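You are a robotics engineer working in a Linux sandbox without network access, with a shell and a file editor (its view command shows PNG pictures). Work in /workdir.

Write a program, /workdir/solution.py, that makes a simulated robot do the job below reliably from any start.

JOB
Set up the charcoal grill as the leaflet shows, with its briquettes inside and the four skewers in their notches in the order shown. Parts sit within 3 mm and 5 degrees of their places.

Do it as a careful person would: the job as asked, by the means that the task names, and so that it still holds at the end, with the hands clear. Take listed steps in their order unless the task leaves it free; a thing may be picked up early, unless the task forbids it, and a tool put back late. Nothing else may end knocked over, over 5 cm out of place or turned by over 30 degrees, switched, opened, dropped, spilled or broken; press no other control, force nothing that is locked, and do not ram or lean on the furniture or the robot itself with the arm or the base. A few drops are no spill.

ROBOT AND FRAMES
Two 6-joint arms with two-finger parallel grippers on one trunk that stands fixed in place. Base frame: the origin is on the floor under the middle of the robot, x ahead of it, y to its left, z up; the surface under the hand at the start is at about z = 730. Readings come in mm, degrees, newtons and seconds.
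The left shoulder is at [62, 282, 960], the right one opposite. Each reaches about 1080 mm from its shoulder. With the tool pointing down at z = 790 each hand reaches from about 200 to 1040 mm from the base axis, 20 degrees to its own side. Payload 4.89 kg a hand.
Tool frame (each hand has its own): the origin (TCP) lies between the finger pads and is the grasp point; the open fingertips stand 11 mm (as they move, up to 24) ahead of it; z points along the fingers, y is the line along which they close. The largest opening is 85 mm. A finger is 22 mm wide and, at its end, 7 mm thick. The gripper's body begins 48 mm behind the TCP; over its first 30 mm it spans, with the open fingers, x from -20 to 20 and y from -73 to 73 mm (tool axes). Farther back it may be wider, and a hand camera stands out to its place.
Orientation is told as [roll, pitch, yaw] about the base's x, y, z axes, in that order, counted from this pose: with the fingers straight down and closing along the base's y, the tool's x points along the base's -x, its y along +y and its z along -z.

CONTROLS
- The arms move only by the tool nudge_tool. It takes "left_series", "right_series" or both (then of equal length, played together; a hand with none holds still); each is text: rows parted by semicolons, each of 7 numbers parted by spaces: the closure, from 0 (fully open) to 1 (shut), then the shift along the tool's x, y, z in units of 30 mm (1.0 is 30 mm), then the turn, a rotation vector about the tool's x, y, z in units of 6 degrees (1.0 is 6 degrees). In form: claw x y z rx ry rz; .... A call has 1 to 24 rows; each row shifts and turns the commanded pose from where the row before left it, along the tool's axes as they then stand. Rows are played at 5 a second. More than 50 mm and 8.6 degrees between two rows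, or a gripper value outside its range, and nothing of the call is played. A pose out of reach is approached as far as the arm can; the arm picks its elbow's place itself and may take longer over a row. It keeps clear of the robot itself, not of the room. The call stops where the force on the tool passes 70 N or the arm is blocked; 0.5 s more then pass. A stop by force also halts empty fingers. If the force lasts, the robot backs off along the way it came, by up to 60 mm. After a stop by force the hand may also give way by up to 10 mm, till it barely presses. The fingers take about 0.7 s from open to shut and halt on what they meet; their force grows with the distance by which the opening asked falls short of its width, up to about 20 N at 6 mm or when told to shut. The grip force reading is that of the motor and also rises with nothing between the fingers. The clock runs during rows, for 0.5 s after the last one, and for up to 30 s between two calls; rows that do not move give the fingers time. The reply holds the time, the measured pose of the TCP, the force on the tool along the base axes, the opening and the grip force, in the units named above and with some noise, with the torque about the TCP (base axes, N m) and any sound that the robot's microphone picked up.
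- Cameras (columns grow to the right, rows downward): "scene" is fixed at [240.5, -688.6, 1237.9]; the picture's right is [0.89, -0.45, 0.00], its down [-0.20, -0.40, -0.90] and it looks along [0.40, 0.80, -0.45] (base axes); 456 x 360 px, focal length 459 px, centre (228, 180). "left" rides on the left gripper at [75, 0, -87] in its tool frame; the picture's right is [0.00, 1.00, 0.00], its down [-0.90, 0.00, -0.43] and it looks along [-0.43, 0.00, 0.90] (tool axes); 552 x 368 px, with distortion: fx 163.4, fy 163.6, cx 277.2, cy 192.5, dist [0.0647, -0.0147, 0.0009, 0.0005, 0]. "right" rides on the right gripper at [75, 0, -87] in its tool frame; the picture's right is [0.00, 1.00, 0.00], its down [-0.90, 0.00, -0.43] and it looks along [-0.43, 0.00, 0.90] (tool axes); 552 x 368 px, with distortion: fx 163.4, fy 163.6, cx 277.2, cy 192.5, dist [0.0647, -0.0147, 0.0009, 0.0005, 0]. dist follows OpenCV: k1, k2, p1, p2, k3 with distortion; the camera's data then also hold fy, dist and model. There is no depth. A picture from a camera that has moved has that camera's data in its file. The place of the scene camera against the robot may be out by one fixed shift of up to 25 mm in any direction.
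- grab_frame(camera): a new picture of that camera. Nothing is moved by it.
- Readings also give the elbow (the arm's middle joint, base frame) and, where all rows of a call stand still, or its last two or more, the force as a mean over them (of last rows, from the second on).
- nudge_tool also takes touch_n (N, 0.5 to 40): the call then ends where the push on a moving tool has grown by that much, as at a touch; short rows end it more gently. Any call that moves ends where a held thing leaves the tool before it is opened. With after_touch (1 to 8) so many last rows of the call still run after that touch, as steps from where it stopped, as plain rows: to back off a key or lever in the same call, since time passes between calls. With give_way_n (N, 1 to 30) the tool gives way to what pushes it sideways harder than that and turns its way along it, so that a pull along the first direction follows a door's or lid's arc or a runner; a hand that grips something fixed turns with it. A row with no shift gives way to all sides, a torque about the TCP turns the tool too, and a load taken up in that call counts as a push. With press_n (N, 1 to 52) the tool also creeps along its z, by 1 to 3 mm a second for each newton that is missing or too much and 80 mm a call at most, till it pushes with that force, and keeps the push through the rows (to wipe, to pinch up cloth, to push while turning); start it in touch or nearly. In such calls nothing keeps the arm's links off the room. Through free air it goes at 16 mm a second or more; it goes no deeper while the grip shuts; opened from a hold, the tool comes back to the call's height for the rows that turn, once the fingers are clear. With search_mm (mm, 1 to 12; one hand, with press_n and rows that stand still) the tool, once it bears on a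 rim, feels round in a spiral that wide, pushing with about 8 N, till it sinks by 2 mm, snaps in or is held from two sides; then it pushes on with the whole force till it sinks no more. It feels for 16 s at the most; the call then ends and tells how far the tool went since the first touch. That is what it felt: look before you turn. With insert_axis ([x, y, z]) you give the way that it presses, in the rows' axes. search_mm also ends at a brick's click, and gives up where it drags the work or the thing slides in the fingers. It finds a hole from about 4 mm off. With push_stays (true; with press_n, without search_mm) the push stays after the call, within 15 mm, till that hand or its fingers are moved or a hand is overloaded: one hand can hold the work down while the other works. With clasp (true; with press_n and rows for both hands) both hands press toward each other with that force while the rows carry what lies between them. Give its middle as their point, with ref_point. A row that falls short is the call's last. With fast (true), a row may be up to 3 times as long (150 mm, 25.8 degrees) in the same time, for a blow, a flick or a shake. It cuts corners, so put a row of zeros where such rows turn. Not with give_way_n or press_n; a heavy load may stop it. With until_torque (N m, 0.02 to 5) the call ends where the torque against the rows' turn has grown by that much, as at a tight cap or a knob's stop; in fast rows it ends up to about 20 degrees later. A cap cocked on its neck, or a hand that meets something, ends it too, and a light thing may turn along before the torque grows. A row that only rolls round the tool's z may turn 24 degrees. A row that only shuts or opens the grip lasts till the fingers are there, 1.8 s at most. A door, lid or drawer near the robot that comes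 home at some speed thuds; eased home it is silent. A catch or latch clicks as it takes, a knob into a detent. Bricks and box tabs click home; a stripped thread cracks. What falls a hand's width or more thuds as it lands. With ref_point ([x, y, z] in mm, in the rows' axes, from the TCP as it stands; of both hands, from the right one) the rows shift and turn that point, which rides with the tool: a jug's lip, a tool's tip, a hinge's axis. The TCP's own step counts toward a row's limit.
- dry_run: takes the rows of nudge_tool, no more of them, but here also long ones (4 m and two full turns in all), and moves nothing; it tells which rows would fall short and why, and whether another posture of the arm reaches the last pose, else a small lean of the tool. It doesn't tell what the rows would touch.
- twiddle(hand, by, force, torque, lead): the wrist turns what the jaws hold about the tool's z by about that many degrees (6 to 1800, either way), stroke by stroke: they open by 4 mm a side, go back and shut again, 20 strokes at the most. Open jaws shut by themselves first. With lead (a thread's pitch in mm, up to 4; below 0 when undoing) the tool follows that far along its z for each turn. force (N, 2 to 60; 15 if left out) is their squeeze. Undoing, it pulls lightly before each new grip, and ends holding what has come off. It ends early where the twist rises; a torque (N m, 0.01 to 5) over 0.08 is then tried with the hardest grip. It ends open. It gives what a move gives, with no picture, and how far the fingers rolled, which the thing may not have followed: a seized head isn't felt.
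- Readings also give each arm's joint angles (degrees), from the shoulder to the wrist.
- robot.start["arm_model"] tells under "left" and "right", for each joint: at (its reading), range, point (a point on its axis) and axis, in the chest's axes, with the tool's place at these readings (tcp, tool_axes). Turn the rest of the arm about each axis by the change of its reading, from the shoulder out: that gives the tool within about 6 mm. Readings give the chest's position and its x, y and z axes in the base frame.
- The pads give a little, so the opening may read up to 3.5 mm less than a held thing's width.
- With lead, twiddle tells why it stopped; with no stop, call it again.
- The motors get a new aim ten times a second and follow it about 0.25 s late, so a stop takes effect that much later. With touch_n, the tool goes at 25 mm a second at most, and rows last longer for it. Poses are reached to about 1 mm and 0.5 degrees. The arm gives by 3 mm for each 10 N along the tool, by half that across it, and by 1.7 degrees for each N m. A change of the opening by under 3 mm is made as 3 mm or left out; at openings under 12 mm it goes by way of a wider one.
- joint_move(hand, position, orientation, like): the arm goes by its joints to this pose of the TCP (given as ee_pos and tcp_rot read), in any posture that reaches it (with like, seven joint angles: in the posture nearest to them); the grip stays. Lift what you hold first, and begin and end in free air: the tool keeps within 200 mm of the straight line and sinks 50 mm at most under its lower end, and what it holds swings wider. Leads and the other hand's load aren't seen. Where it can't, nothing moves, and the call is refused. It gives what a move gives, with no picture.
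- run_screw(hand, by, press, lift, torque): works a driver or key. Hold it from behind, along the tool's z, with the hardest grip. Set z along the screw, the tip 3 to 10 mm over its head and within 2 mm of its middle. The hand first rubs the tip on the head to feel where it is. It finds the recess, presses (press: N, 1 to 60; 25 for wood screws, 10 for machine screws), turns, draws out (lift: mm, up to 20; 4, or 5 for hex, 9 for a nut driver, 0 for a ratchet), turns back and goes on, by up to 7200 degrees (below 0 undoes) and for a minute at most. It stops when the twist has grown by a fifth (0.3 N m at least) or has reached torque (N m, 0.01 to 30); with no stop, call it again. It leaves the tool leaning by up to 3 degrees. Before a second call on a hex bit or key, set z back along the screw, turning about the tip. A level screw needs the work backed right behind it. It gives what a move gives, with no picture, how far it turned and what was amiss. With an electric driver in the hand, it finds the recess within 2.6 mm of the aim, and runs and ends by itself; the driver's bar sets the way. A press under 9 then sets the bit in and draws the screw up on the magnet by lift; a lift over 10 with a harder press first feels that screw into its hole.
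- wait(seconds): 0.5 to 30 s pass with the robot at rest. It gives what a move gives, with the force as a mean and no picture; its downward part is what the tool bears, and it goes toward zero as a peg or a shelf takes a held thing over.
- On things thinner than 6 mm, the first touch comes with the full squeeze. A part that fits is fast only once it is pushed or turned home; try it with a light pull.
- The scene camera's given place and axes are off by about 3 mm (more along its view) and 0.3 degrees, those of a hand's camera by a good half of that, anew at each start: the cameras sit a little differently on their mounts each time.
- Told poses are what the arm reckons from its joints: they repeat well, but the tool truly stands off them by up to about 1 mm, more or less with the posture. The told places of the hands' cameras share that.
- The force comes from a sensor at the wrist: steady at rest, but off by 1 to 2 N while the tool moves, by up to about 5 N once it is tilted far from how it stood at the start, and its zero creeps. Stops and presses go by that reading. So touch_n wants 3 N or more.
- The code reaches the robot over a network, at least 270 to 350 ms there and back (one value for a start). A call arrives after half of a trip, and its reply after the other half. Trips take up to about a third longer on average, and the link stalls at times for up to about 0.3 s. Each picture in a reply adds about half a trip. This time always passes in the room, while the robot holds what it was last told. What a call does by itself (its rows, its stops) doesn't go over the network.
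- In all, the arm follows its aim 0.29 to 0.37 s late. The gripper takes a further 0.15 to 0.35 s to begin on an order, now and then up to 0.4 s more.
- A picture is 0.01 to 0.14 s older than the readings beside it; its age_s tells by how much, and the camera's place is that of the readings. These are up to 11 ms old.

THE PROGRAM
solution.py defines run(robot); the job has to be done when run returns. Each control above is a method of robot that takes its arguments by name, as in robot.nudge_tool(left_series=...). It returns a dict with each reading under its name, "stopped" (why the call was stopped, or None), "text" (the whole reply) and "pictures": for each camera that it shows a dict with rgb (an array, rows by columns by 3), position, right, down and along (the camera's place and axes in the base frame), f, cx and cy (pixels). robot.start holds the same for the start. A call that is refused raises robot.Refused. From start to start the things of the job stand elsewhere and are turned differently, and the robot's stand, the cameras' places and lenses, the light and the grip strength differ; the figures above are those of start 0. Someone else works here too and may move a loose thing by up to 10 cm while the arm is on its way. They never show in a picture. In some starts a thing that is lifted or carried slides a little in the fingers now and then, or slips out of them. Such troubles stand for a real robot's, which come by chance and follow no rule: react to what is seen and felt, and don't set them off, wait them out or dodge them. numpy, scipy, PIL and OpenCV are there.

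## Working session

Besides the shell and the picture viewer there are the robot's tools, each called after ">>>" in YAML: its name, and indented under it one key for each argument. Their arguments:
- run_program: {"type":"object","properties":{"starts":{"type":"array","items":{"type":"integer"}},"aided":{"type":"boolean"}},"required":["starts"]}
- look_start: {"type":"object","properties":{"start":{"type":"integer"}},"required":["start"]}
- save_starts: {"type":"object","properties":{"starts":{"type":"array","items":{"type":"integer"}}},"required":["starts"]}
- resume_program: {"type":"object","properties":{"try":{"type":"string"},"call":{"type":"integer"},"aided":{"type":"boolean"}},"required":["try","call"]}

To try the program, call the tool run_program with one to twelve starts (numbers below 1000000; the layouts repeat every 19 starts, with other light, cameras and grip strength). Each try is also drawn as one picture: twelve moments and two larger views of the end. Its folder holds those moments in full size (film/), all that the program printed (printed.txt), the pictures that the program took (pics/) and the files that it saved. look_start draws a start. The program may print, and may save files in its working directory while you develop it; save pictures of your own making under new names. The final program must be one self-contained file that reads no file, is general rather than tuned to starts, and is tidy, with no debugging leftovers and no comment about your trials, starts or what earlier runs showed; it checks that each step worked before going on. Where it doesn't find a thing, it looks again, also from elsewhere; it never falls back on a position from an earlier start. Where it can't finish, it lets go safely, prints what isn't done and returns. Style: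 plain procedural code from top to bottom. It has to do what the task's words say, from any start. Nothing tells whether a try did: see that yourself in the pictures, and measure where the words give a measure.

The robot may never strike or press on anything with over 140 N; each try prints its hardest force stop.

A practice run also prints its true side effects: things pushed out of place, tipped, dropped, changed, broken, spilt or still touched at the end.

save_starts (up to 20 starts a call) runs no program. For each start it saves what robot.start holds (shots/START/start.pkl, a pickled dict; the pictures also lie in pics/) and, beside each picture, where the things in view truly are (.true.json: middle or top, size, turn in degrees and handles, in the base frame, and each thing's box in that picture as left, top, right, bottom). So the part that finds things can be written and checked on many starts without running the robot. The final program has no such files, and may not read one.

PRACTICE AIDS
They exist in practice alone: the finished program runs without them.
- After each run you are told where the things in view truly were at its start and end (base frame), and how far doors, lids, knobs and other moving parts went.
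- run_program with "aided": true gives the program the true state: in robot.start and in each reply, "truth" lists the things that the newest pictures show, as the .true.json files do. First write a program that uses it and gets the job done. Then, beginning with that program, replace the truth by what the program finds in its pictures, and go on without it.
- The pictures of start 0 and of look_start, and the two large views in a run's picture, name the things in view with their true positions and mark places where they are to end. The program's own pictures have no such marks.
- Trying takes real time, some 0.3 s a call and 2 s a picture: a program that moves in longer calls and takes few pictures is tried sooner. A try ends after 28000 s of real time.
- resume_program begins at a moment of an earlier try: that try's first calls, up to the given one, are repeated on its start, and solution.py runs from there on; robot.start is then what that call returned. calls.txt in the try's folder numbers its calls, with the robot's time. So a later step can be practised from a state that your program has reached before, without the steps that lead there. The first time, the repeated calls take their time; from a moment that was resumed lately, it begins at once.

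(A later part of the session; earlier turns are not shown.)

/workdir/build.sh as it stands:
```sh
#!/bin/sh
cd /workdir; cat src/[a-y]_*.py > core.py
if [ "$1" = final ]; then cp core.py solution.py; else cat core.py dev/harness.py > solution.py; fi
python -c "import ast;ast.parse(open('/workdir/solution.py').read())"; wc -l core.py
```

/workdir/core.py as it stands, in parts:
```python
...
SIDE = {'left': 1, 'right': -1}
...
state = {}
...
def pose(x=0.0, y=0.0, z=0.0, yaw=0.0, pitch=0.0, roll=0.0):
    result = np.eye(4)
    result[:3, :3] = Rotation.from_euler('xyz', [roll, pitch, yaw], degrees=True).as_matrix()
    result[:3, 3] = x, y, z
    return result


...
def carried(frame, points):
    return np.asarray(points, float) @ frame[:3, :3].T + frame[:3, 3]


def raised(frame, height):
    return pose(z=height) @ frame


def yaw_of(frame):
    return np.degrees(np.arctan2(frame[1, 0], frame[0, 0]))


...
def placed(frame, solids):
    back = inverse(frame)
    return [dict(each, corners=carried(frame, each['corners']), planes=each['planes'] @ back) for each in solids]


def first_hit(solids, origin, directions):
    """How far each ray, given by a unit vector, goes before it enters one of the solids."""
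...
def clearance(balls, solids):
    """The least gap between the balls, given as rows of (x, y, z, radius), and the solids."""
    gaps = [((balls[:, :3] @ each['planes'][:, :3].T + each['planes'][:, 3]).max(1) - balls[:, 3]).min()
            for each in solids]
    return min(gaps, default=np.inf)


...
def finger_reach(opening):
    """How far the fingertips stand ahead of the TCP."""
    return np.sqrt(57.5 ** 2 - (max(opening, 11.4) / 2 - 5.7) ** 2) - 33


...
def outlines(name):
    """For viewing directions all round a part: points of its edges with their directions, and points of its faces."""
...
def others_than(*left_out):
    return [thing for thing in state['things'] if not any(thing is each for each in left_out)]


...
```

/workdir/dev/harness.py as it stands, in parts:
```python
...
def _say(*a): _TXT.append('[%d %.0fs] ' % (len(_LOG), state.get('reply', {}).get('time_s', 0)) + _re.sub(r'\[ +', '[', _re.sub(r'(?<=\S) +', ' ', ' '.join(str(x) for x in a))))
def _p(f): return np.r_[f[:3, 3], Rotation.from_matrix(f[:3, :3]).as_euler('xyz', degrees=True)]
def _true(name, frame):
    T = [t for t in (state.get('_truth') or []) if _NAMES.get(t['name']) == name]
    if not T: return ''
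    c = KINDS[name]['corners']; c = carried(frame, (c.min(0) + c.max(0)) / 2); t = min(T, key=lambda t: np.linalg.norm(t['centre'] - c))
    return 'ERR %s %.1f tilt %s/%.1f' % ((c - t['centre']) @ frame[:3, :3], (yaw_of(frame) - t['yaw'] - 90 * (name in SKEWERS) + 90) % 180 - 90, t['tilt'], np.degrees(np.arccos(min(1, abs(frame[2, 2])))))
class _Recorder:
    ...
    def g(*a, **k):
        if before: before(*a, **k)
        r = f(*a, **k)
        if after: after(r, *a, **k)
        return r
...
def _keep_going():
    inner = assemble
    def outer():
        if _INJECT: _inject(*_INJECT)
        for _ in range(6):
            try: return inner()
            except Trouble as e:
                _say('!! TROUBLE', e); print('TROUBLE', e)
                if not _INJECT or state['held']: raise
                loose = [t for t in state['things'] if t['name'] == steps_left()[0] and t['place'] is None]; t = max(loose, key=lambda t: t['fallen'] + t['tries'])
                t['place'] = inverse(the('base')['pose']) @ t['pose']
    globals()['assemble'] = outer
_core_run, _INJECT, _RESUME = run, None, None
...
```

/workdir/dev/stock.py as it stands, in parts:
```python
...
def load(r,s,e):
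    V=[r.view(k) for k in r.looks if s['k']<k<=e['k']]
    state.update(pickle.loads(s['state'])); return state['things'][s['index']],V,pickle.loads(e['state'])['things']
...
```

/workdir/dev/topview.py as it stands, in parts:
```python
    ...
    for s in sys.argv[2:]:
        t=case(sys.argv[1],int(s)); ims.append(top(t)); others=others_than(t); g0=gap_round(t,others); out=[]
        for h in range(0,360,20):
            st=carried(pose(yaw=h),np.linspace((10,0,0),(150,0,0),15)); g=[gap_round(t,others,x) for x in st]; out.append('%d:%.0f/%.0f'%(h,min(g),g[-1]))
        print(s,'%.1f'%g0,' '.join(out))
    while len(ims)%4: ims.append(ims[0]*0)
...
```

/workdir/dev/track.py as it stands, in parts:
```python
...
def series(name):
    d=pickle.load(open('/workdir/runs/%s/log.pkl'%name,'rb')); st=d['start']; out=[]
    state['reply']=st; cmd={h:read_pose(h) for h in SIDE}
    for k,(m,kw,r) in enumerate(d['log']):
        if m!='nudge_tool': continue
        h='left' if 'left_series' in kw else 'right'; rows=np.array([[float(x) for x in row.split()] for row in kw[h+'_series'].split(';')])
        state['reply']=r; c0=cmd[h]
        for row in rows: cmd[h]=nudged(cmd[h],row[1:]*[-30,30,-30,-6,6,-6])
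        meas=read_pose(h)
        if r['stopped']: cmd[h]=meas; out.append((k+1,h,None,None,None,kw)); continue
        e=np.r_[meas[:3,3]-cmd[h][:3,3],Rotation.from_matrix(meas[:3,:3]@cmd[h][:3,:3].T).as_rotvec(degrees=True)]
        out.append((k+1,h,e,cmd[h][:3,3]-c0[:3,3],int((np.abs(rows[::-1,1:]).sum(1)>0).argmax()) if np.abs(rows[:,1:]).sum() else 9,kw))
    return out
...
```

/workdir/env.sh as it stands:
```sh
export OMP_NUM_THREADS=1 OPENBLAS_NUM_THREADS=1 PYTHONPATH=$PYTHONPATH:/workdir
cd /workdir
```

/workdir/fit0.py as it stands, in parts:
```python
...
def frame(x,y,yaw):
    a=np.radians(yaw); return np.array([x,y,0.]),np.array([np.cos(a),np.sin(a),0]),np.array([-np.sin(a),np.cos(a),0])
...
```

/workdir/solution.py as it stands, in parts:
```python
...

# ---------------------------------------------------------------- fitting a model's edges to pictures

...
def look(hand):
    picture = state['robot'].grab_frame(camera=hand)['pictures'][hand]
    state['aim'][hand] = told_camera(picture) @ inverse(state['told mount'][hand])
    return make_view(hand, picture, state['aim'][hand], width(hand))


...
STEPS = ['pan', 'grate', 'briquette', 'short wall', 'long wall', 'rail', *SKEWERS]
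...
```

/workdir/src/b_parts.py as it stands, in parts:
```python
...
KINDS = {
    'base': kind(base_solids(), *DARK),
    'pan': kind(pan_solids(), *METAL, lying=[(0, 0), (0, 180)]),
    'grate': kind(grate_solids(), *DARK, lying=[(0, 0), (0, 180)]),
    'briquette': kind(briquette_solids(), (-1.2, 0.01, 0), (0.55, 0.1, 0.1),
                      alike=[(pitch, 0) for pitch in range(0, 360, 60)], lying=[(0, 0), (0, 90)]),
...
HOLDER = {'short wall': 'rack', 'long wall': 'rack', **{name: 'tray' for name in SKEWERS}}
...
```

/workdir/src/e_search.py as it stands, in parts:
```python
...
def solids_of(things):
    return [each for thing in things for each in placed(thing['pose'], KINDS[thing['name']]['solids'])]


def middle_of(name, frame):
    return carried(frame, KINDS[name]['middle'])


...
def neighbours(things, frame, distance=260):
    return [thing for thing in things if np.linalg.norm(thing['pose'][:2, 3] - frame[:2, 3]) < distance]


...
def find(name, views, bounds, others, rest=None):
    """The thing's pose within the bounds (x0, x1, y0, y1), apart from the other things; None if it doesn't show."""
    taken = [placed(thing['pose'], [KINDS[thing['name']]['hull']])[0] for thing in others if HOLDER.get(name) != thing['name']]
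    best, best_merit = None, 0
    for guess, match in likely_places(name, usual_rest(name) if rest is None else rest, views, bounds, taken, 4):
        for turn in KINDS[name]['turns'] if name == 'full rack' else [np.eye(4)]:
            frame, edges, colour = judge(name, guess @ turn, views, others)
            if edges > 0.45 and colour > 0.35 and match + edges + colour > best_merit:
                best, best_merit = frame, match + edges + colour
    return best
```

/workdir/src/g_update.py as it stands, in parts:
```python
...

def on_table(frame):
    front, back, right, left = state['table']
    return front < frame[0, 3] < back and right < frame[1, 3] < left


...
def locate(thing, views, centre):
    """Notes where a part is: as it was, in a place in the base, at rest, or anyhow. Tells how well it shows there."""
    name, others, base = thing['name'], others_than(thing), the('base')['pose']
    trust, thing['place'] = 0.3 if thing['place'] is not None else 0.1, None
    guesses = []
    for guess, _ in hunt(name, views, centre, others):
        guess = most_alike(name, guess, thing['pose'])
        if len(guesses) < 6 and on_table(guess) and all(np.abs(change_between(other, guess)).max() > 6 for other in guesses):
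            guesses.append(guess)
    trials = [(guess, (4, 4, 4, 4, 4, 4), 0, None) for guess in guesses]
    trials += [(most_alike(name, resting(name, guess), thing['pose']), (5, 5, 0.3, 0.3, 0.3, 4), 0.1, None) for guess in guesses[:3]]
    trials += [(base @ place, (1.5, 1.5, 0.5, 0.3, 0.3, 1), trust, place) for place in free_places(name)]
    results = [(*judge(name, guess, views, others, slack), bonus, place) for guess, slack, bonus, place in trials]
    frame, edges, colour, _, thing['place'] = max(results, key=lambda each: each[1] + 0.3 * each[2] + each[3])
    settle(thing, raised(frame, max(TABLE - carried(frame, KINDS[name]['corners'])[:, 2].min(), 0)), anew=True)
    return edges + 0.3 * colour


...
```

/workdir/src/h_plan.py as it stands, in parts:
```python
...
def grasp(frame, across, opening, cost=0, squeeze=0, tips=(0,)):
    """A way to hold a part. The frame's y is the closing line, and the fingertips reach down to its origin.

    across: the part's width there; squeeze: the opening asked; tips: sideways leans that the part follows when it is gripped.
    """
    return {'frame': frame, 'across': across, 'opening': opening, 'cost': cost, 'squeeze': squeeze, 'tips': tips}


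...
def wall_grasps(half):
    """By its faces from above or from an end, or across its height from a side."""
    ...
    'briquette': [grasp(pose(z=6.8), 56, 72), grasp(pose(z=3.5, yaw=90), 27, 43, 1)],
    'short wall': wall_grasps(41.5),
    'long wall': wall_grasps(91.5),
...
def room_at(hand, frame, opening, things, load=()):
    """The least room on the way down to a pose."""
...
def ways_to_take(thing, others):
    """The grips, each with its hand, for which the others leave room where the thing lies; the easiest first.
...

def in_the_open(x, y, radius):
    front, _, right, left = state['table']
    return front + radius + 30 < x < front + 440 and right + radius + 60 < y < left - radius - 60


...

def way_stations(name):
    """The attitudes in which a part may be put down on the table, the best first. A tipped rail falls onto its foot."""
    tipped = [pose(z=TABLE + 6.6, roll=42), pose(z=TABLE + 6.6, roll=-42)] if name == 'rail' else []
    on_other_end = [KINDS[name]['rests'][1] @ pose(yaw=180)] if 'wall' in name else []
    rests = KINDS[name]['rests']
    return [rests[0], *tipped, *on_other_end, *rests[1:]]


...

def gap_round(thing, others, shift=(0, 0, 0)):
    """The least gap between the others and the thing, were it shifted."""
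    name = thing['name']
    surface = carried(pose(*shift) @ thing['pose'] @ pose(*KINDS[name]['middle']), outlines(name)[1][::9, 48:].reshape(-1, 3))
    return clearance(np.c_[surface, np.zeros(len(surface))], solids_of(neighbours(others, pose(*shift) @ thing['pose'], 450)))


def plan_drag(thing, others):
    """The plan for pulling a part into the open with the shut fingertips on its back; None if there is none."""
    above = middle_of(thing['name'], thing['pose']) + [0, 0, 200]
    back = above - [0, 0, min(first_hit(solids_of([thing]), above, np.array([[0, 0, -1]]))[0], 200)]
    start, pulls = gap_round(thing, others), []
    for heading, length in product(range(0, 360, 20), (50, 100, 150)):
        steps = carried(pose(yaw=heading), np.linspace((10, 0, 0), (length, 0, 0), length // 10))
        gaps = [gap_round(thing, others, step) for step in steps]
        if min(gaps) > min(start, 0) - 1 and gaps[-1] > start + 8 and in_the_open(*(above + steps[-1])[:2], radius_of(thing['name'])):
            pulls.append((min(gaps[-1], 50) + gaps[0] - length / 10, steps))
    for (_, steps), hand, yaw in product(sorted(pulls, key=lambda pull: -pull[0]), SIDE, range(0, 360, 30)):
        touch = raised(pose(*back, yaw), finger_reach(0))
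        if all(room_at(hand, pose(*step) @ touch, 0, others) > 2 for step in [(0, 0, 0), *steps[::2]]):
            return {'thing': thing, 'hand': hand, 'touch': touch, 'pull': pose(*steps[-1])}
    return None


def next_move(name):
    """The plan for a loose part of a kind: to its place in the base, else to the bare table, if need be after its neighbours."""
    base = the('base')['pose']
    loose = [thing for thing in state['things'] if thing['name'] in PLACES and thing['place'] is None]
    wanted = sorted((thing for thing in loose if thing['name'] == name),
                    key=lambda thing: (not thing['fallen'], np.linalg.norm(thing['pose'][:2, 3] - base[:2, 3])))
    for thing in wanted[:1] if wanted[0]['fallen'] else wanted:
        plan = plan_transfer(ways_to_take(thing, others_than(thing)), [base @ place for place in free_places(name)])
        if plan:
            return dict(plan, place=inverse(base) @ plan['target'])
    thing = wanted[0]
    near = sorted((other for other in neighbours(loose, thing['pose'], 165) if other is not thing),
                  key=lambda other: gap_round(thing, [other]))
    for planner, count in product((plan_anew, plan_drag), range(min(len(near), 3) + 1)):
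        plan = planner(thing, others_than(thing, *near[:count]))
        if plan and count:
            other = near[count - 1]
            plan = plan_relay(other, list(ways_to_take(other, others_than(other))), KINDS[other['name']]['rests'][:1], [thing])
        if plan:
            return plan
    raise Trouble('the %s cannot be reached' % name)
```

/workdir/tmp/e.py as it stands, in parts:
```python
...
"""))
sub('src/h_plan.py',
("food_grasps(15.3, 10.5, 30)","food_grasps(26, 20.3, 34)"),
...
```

View /workdir/tmp/m.png

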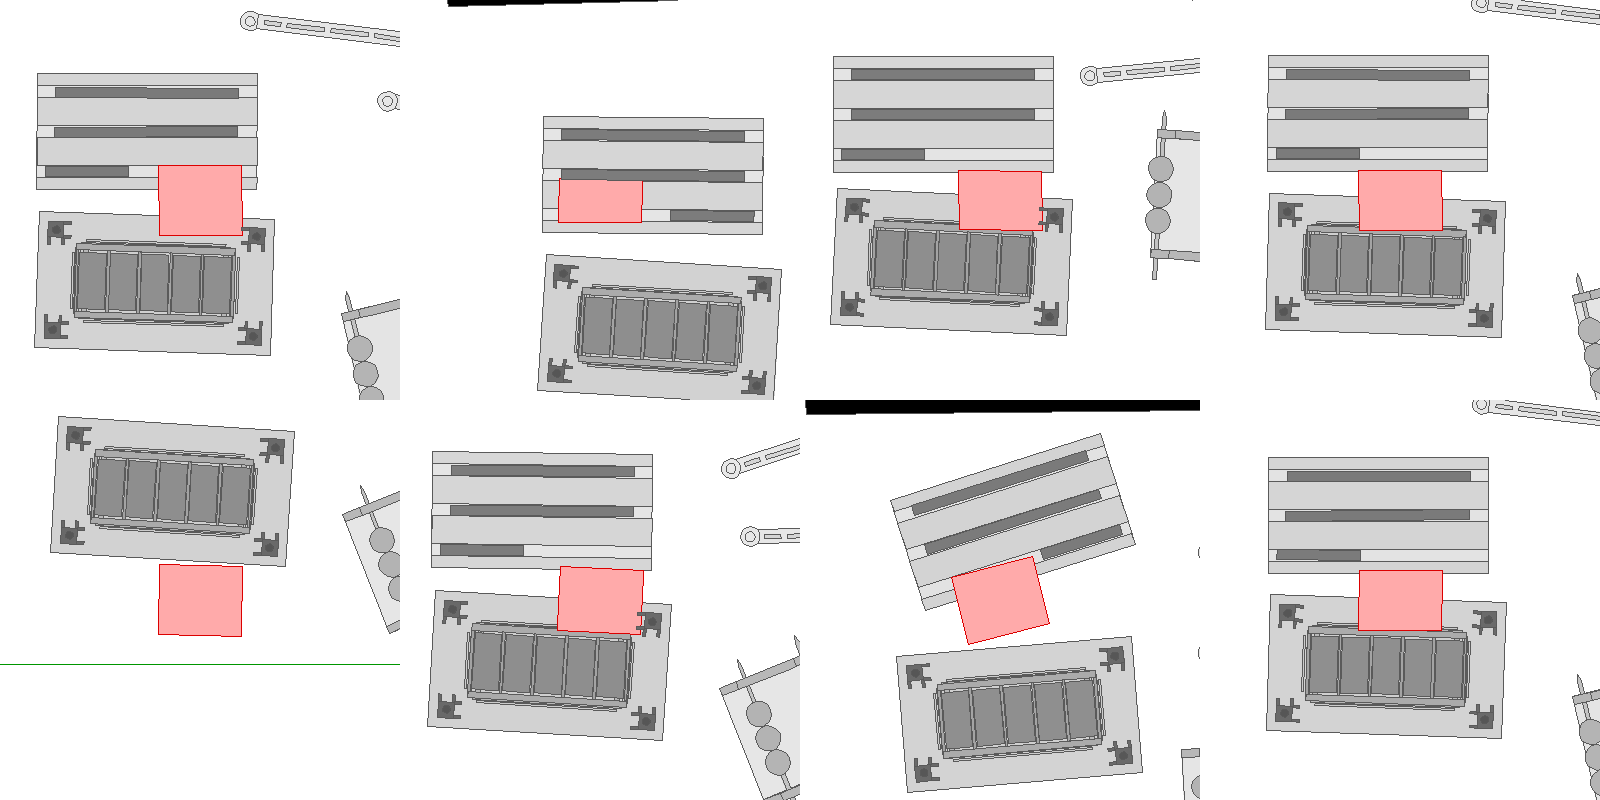

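```bash
cd /workdir && . ./env.sh && cat > /tmp/e3.py <<'EOF'
from dev.sub import sub
s=open('src/h_plan.py').read()
i=s.index('def in_the_open('); j=s.index('def way_stations(')
s=s[:i]+'''def skin_of(name, frame):
    """Points all over a part at a pose, as balls without size."""
    points = carried(frame @ pose(*KINDS[name]['middle']), outlines(name)[1][::9, 48:].reshape(-1, 3))
    return np.c_[points, np.zeros(len(points))]


def free_spots(thing, rest, keep_off=()):
    """Poses on the bare table where the thing can be put down to be taken anew: for each yaw some of the roomiest."""
    front, _, right, left = state['table']
    obstacles, shunned, spots = hulls_of(others_than(thing)), hulls_of(keep_off), []
    for yaw in range(0, 360, 45):
        skin, ranked = skin_of(thing['name'], pose(yaw=yaw) @ rest)[::8], []
        for x, y in product(np.arange(front + 70, front + 430, 30), np.arange(right + 170, left - 170, 30)):
            balls = skin + [x, y, 0, 0]
            room = min(clearance(balls, obstacles), clearance(balls, shunned) - 65, balls[:, 0].min() - front - 20)
            if room > 20:
                ranked.append((np.linalg.norm([x, y] - thing['pose'][:2, 3]) / 10 - min(room, 100), x, y))
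        spots += [(rank, x, y, yaw) for rank, x, y in sorted(ranked)[:12:3]]
    return [pose(x, y, 0, yaw) @ rest for _, x, y, yaw in sorted(spots)]


'''+s[j:]
i=s.index('def gap_round('); j=s.index('    for (_, steps), hand, yaw in')
s=s[:i]+'''def plan_drag(thing, others):
    """The plan for pulling a part into the open with the shut fingertips on its back; None if there is none."""
    above = middle_of(thing['name'], thing['pose']) + [0, 0, 200]
    back = above - [0, 0, min(first_hit(solids_of([thing]), above, np.array([[0, 0, -1]]))[0], 200)]
    skin, obstacles = skin_of(thing['name'], thing['pose']), solids_of(neighbours(others, thing['pose'], 400))
    start, pulls = clearance(skin, obstacles), []
    for heading in range(0, 360, 15):
        steps = carried(pose(yaw=heading), np.linspace((10, 0, 0), (150, 0, 0), 15))
        for count, step in enumerate(steps, 1):
            gap = clearance(skin + [*step, 0], obstacles)
            if gap < min(start, 0) - 1 or not on_table(skin[:, :3] + step):
                break
            if gap > start + 12:
                pulls.append((min(gap, 40) - count, steps[:count]))
'''+s[j:]
open('src/h_plan.py','w').write(s)
sub('src/h_plan.py',
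("sorted(pulls, key=lambda pull: -pull[0])","sorted(pulls, key=lambda pull: -pull[0])[:20]"),
("""    near = sorted((other for other in neighbours(loose, thing['pose'], 165) if other is not thing),
                  key=lambda other: gap_round(thing, [other]))
""","""    gaps = [clearance(skin_of(name, thing['pose']), hulls_of([other])) for other in loose]
    near = [loose[index] for index in np.argsort(gaps) if gaps[index] < 80 and loose[index] is not thing]
"""),
("    'short wall': wall_grasps(41.5),","""    'short wall': wall_grasps(41.5) + [grasp(pose(0, 3.6 * side, z, roll=90 * side) @ pose(yaw=90), 83, 85, 3 + abs(z - 35) / 10)
                                       for z, side in product((35, 18, 52), (1, -1))],"""))
sub('src/e_search.py',
("def middle_of(","""def hulls_of(things):
    return [placed(thing['pose'], [KINDS[thing['name']]['hull']])[0] for thing in things]


def middle_of("""),
("""    taken = [placed(thing['pose'], [KINDS[thing['name']]['hull']])[0] for thing in others if HOLDER.get(name) != thing['name']]""",
"""    taken = hulls_of(thing for thing in others if HOLDER.get(name) != thing['name'])"""))
sub('src/g_update.py',
("""def on_table(frame):
    front, back, right, left = state['table']
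    return front < frame[0, 3] < back and right < frame[1, 3] < left""","""def on_table(points):
    front, back, right, left = state['table']
    return np.all((points[..., :2] > [front, right]) & (points[..., :2] < [back, left]))"""),
("on_table(guess)","on_table(middle_of(name, guess))"))
sub('dev/topview.py',("; others=others_than(t); g0=gap_round(t,others); out=[]\n        for h in range(0,360,20):\n            st=carried(pose(yaw=h),np.linspace((10,0,0),(150,0,0),15)); g=[gap_round(t,others,x) for x in st]; out.append('%d:%.0f/%.0f'%(h,min(g),g[-1]))\n        print(s,'%.1f'%g0,' '.join(out))",""))
EOF
python /tmp/e3.py && ./build.sh && (timeout 560 python dev/chain.py 'short wall' 0 8 > tmp/c1.txt 2>&1 & timeout 560 python dev/chain.py 'short wall' 8 16 > tmp/c2.txt 2>&1; wait; cat tmp/c1.txt tmp/c2.txt)
```

```text
1559 core.py
0 [-43 -84  25] [ 0 88  2]  (sh)10/0:0>0 83/90:10>8 83/0:40>50 10/0:0>0 OK 74s
1 [-40 -52  40] [-20  44  39]  83/90:27>24 83/0:32>58 10/0:0>0 OK 22s
2 [  9 -93  48] [27 48 29]  10/0:38>24 OK 4s
3 [  67 -125   41] [ 0 30 60]  83/0:4>34 10/0:0>0 OK 7s
4 [ -22 -116   53] [ 0  0 90]  10/0:0>0 OK 1s
5 [-25 -63  31] [-38 -52   0]  70/90:2>50 10/0:34>56 10/0:0>0 OK 23s
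6 [-46 -64  29] [  2 -49  41]  STUCK 11s
7 [-13 -65  28] [  0 -50  40]  83/0:8>58 10/0:0>0 OK 7s
8 [-35 107   6] [  0 -90   0]  83/0:40>50 10/0:0>0 OK 24s
9 [-49 -98  27] [ 0 51 39]  83/0:9>42 10/0:0>0 OK 11s
10 [-47 -68  25] [  0 -56  34]  STUCK 19s
11 [   9 -115   19] [ -1 -69  21]  83/0:11>58 10/0:0>0 OK 13s
12 [ 29 -76  28] [-33 -57  -1]  70/90:7>50 10/0:50>40 OK 21s
13 [-12 -66  28] [  0 -49  41]  83/0:9>58 10/0:0>0 OK 8s
14 [-124 -103    6] [ 0 90  0]  83/0:32>58 10/0:0>0 OK 17s
15 [-36  -3  71] [  0 -90   0]  83/0:40>50 10/0:0>0 OK 25s
```

```bash
cd /workdir && . ./env.sh && cat > /tmp/e4.py <<'EOF'
from dev.sub import sub
s=open('src/h_plan.py').read()
i=s.index('def plan_drag('); j=s.index('def next_move(')
s=s[:i]+'''def plan_drag(thing, others):
    """The plan for pulling a part, with the shut fingertips on its back, to where it can be taken; None if there is none."""
    above = middle_of(thing['name'], thing['pose']) + [0, 0, 200]
    back = above - [0, 0, min(first_hit(solids_of([thing]), above, np.array([[0, 0, -1]]))[0], 200)]
    skin, obstacles = skin_of(thing['name'], thing['pose']), solids_of(neighbours(others, thing['pose'], 400))
    least = min(clearance(skin, obstacles), 0) - 2
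    for length, heading in product((25, 50, 90, 140), yaw_of(thing['pose']) + np.arange(0, 360, 22.5)):
        steps = carried(pose(yaw=heading), np.linspace((0, 0, 0), (length, 0, 0), length // 8))
        if not all(on_table(skin[:, :3] + step) and clearance(skin + [*step, 0], obstacles) > least for step in steps):
            continue
        for hand, yaw in product(SIDE, range(0, 360, 30)):
            touch = raised(pose(*back, yaw), finger_reach(0))
            if all(room_at(hand, pose(*step) @ touch, 0, others) > 2 for step in steps):
                if any(ways_to_take(dict(thing, pose=pose(*0.7 * steps[-1]) @ thing['pose']), others)):
                    return {'thing': thing, 'hand': hand, 'touch': touch, 'pull': pose(*steps[-1])}
                break
    return None


'''+s[j:]
open('src/h_plan.py','w').write(s)
EOF
python /tmp/e4.py && ./build.sh && (( timeout 560 python dev/chain.py 'short wall' 6 7; timeout 400 python dev/chain.py 'short wall' 10 11; timeout 400 python dev/chain.py 'long wall' 0 6 ) > tmp/c1.txt 2>&1 & timeout 560 python dev/chain.py 'long wall' 6 16 > tmp/c2.txt 2>&1; wait; cat tmp/c1.txt tmp/c2.txt)
```

```text
1557 core.py
6 [-46 -64  29] [  2 -49  41]  DRAG[ 0 25] 83/0:10>58 10/0:0>0 OK 17s
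10 [-47 -68  25] [  0 -56  34]  DRAG[ 1 25] 83/0:4>58 10/0:0>0 OK 23s
0 [  11 -228   17] [ 0 72 18]  70/90:43>50 10/0:42>48 OK 14s
1 [-38 -22  81] [-9 52 37]  10/0:53>24 OK 1s
2 [ -48 -130   24] [ 0 90  0]  70/90:40>50 10/0:50>40 OK 17s
3 [  17 -160   43] [ 0 -3 87]  10/0:3>0 OK 1s
4 [  42 -231   16] [  0 -74  16]  70/90:57>34 10/0:50>40 OK 25s
5 [  5 -63  53] [-2 28 62]  10/0:33>16 OK 1s
6 [  0 -99  25] [ 0 89  1]  (lo)10/0:0>0 70/90:40>50 10/0:50>40 OK 36s
7 [-18 -67  60] [-23  67  -1]  70/90:25>42 10/0:42>48 OK 20s
8 [-16  52  49] [28 62  2]  10/0:55>58 10/0:0>0 OK 23s
9 [  30 -103   24] [ 0 90  0]  (lo)10/0:0>0 70/90:32>58 10/0:50>40 OK 38s
10 [  17 -181   41] [  0 -30  60]  (sh)23/0:0>0 DRAG[ 0 50] 10/0:29>0 OK 59s
11 [ -11 -170   40] [  0 -41  49]  10/0:56>42 10/0:0>0 OK 6s
12 [ 12 -66  53] [-19  71   2]  70/90:21>50 10/0:42>48 OK 16s
13 [  1 -71  75] [-15  27  58]  10/0:32>0 OK 2s
14 [ -69 -150   24] [  0 -90   0]  70/90:40>50 10/0:42>48 OK 16s
15 [-18 -35  99] [  1 -31  59]  10/0:31>0 OK 1s
```

```bash
cd /workdir && . ./env.sh && cat > dev/resume.py <<'EOF'
"""python dev/resume.py RUN K [STOP_AT_STEP] [extra.py]: builds solution.py that goes on from the snapshot at call K."""
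import sys,pickle,base64,zlib,subprocess
run,k=sys.argv[1],int(sys.argv[2]); d=pickle.load(open('/workdir/runs/%s/log.pkl'%run,'rb'))
S=[s for s in d['states'] if s['k']==k and s['tag'] in ('move','stock')]
if not S: print([(s['k'],s['tag'],s.get('name')) for s in d['states'] if s['tag']!='stocked']); sys.exit(1)
s=dict(S[0]); j=k
while d['log'][j-1][0]=='grab_frame': j-=1
s['reply']={a:b for a,b in d['log'][j-1][2].items() if a not in('pictures','truth')}
subprocess.run('/workdir/build.sh',shell=True)
with open('/workdir/solution.py','a') as f:
    f.write('\nimport base64,zlib\n_RESUME=_pk.loads(zlib.decompress(base64.b64decode(%r)))\n'%base64.b64encode(zlib.compress(pickle.dumps(s))))
    if len(sys.argv)>3 and sys.argv[3]!='-': f.write('STEPS=STEPS[:STEPS.index(%r)+1]\n'%sys.argv[3])
    if len(sys.argv)>4: f.write(open(sys.argv[4]).read())
print('resume',s['tag'],s.get('name'))
EOF
python - <<'EOF'
import pickle
for r in ('319','322','313'):
    d=pickle.load(open('runs/019_start%s/log.pkl'%r,'rb')); print(r,[(s['k'],s['tag'][:2],s.get('name','')[:5]) for s in d['states'] if s['tag']!='stocked' and 130<s['k']<340])
EOF
sed -n 320,324p runs/019_start322/calls.txt | cut -c1-150; grep -n "^\[32[12] " runs/019_start322/log.txt | tail -5 | cut -c1-160
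```

```text
319 [(139, 'mo', 'briqu'), (161, 'mo', 'briqu'), (178, 'mo', 'briqu'), (199, 'mo', 'short'), (212, 'st', ''), (222, 'mo', 'short'), (244, 'mo', 'short'), (258, 'st', ''), (278, 'mo', 'short'), (278, 'mo', 'long '), (292, 'st', ''), (302, 'mo', 'long '), (302, 'mo', 'long '), (324, 'mo', 'rail')]
322 [(143, 'mo', 'briqu'), (164, 'mo', 'briqu'), (185, 'mo', 'briqu'), (207, 'mo', 'briqu'), (228, 'mo', 'briqu'), (232, 'st', ''), (254, 'mo', 'briqu'), (277, 'mo', 'short'), (299, 'mo', 'short'), (312, 'st', ''), (322, 'mo', 'short'), (322, 'mo', 'long '), (337, 'st', '')]
313 [(136, 'st', ''), (157, 'mo', 'briqu'), (157, 'mo', 'briqu'), (169, 'st', ''), (180, 'mo', 'briqu'), (193, 'st', ''), (204, 'mo', 'briqu'), (234, 'mo', 'briqu'), (261, 'mo', 'briqu'), (282, 'mo', 'briqu'), (298, 'st', ''), (309, 'mo', 'briqu'), (339, 'mo', 'briqu')]
320 803.1 s grab_frame
321 808.5 s nudge_tool
322 808.7 s grab_frame
323 825.8 s nudge_tool
324 827.5 s nudge_tool
504:[322 808s]   judge4 short wall d [-0.1 -1. 0.1 0. 0. 0. ] 0.22 0.00 ERR [-157.1 85.2 34.6] -67.0 tilt 117/0.1 [631.7 311.6 749.5 -0.1 0. 13. ]
505:[322 808s]  LOCATED short wall 1.16 [773.7 268.4 732.3 -62.7 0.6 -100.3] ERR [1.3 1.7 -0.3] -0.3 tilt 117/62.7
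506:[322 808s] !! STOCK -> short wall [773.7 268.4 732.3 -62.7 0.6 -100.3] ERR [1.3 1.7 -0.3] -0.3 tilt 117/62.7
507:[322 808s] !! TROUBLE the short wall cannot be reached
508:[322 808s] ==== plan long wall [859.3 199.8 737.4 -0. -0. -100.4] left across 10 tilts 0 0 to [-0. -50. 180.] 3.3
```

```bash
cd /workdir && . ./env.sh && python dev/resume.py 019_start322 322 'short wall'
```

```text
1557 core.py
resume move short wall
```

>>> resume_program:
  try: "019_start322"
  call: 322
  aided: true

```text
start 322: the program ran to its end; ended at 939 s after 50 calls; force stops 0; side effects: none; picture: runs/020_start322/film.png
truly, at the start (base frame, mm): grill base middle [655.0, 216.0, 781.0], turned -77.0 degrees; ash pan middle [605.0, 445.0, 739.0], turned -90.0 degrees; fire grate middle [773.0, 473.0, 740.0], turned -115.0 degrees; charcoal briquette middle [515.0, 401.0, 742.0], turned 95.0 degrees; charcoal briquette middle [893.0, 452.0, 742.0], turned 47.0 degrees; charcoal briquette middle [536.0, 584.0, 742.0], turned -27.0 degrees; charcoal briquette middle [608.0, 607.0, 742.0], turned -67.0 degrees; charcoal briquette middle [820.0, 642.0, 742.0], turned -146.0 degrees; long clay wall middle [859.0, 199.0, 773.0], turned -100.0 degrees; short clay wall middle [831.0, 266.0, 773.0], turned -100.0 degrees; long clay wall middle [899.0, 192.0, 773.0], turned -100.0 degrees; short clay wall middle [809.0, 147.0, 773.0], turned -100.0 degrees; notched rail middle [768.0, -55.0, 739.0], turned -85.0 degrees; notched rail middle [880.0, -86.0, 739.0], turned -103.0 degrees; tomato skewer middle [596.0, -116.0, 758.0], turned -96.0 degrees; shallot skewer middle [609.0, 7.0, 758.0], turned -96.0 degrees
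truly, at the end (base frame, mm): grill base middle [654.0, 215.0, 781.0], turned -77.0 degrees; ash pan middle [655.0, 216.0, 759.0], turned -77.0 degrees; fire grate middle [654.0, 215.0, 772.0], turned -77.0 degrees; charcoal briquette middle [640.0, 277.0, 784.0], turned 103.0 degrees; charcoal briquette middle [648.0, 246.0, 784.0], turned 103.0 degrees; charcoal briquette middle [662.0, 185.0, 784.0], turned -77.0 degrees; charcoal briquette middle [655.0, 215.0, 784.0], turned -77.0 degrees; charcoal briquette middle [669.0, 154.0, 784.0], turned 103.0 degrees; long clay wall middle [859.0, 199.0, 773.0], turned -100.0 degrees; short clay wall middle [632.0, 313.0, 785.0], turned -167.0 degrees; long clay wall middle [899.0, 192.0, 773.0], turned -100.0 degrees; short clay wall middle [678.0, 118.0, 785.0], turned -167.0 degrees; notched rail middle [768.0, -55.0, 739.0], turned -85.0 degrees; notched rail middle [880.0, -86.0, 739.0], turned -103.0 degrees; tomato skewer middle [596.0, -116.0, 758.0], turned -96.0 degrees; shallot skewer middle [609.0, 7.0, 758.0], turned -96.0 degrees
```

```bash
cd /workdir && cut -c1-170 runs/020_start322/log.txt | grep -v " look \|    fit" | head -60
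```

```text
[0 809s] ==== plan short wall [773.7 268.4 732.3 -62.7 0.6 -100.3] left across 83 tilts 13 50 to [820. 466. 730. 0. 0. -90.] RELAY 13.9
[3 826s]   judge1 short wall d [0. 0.1 0.1 -0.1 -0.2 0.1] 0.99 0.92 ERR [1.2 1.8 -0.2] -0.0 tilt 117/62.8 
[5 829s]   judge1 short wall d [-0.1 0.7 0.6 0.1 0.5 -0.3] 0.95 0.96 ERR [1.4 2.4 0.4] -0.6 tilt 117/62.6 
[10 841s]  pick_up -> True
[11 841s]   HELD short wall True d [0.1 -0.4 -0.3 -0. -0.2 -0.1] w 82.8 F 24.2 nominal ERR [0.6 1.3 0.3] -0.5 tilt 117/62.6
[14 851s]    call left {'touch_n': 6} [806.9, 466.9, 770.6] F [1.7, 0.5, 0.6] w 82.8 TOUCH 11 
[14 854s]  let go at [208.2 -218.3 1. -0.1 0.3 166.7] F [1.7, 0.5, 0.6]
[17 860s]  set_down -> None
[17 860s] ==== plan short wall [820. 466. 730. 0. 0. -90.] left across 10 tilts 0 0 to [100.1 -0. 90. ] 3.0
[20 869s]   judge1 short wall d [-0.8 -1. -0. 0.1 0.1 -1. ] 0.97 0.76 ERR [0.3 -0. -0. ] -1.0 tilt 180/0.1 
[22 871s]   judge1 short wall d [-0.2 0.1 -0.3 0.1 0.1 0.5] 1.00 0.84 ERR [0.2 0. -0.3] -0.6 tilt 180/0.1 
[27 884s]  pick_up -> True
[28 884s]   HELD short wall True d [-0.2 0. -0.3 -0.1 0. -0.1] w 10.1 F 24.7 nominal ERR [-0.1 0.6 -0.1] -0.2 tilt 180/0.2
[30 888s]   HELD short wall True d [-0.2 0.1 -0.2 -0. -0.1 0. ] w 10.1 F 24.6 nominal ERR [-0.3 0.1 -0.9] 0.0 tilt 175/5.3
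[33 893s]   HELD short wall True d [-0.2 0.1 -0.3 0. -0.1 0.1] w 10.1 F 24.7 nominal ERR [0.3 1. 0. ] -0.0 tilt 175/5.4
[36 901s]    call left {'touch_n': 5} [632.1, 312.7, 814.8] F [-0.4, -0.5, 0.6] w 10.1 TOUCH 15 
[36 905s]  let go at [100.2 -1.6 19.3 0.1 0.4 89.9] F [-0.4, -0.5, 0.6]
[39 911s]  insert -> in
[40 911s]   judge1 short wall d [-0.1 -0.2 -1. 0.1 -0.5 -0.3] 1.00 0.74 ERR [-0.4 0.5 -1.8] -0.3 tilt 180/0.6 
[40 911s] !! TAKE STOCK base [654.6 214.7 729.1 0.1 -0. 103. ]
[50 938s]   judge4 briquette d [-0.6 0. 0. 0. -0. 0.2] 0.79 0.71 ERR [0.2 -0.5 -1. ] 0.2 tilt 0/0.1 [661.6 184.7 771.3 -0.1 0. -76.8]
[50 938s]   judge4 briquette d [-0.3 -0.2 0.8 -0. 0. 0.5] 0.82 0.70 ERR [-0. -0.5 -0.3] 0.5 tilt 0/0.1 [668.5 153.9 772. -0.1 0.1 -76.5]
[50 938s]   judge4 briquette d [-1. 0.2 -0.3 -0. -0. 0.4] 0.82 0.72 ERR [-0.8 -0.2 -1.3] 0.4 tilt 0/0.1 [654.6 215.7 771. -0.1 0. -76.6]
[50 938s]   judge4 briquette d [1. 0.3 -0.1 0. -0. 0.5] 0.88 0.72 ERR [0.3 0.8 -1.1] 0.5 tilt 0/0.1 [647.1 246.1 771.2 0.1 -0.1 103.5]
[50 938s]   judge4 briquette d [-1.5 -0.7 0.2 0. -0. 0.1] 0.95 0.66 ERR [-0.1 -0.5 -0.8] 0.1 tilt 0/0.1 [639.5 277. 771.5 -0.1 0. -76.9]
[50 938s] !! STOCK -> base [654.2 215.2 729.1 0. 0.1 103. ] ERR [0.2 -0.3 -0.3] -0.0 tilt 0/0.1
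[50 938s] real time 158 cpu 12
```

```bash
cd /workdir && . ./env.sh && python - <<'EOF'
s=open('dev/harness.py').read()
i=s.index('        for _ in range(6):'); j=s.index("    globals()['assemble']")
s=s[:i]+"        try: return inner()\n        except Trouble as e: _say('!! TROUBLE', e); raise\n"+s[j:]
open('dev/harness.py','w').write(s)
EOF
./build.sh && cat >> solution.py <<'EOF'
_INJECT = ([('short wall', 'long wall')], {'short wall': 1, 'long wall': 1})
STEPS = STEPS[:5]
EOF
```

```text
1557 core.py
```

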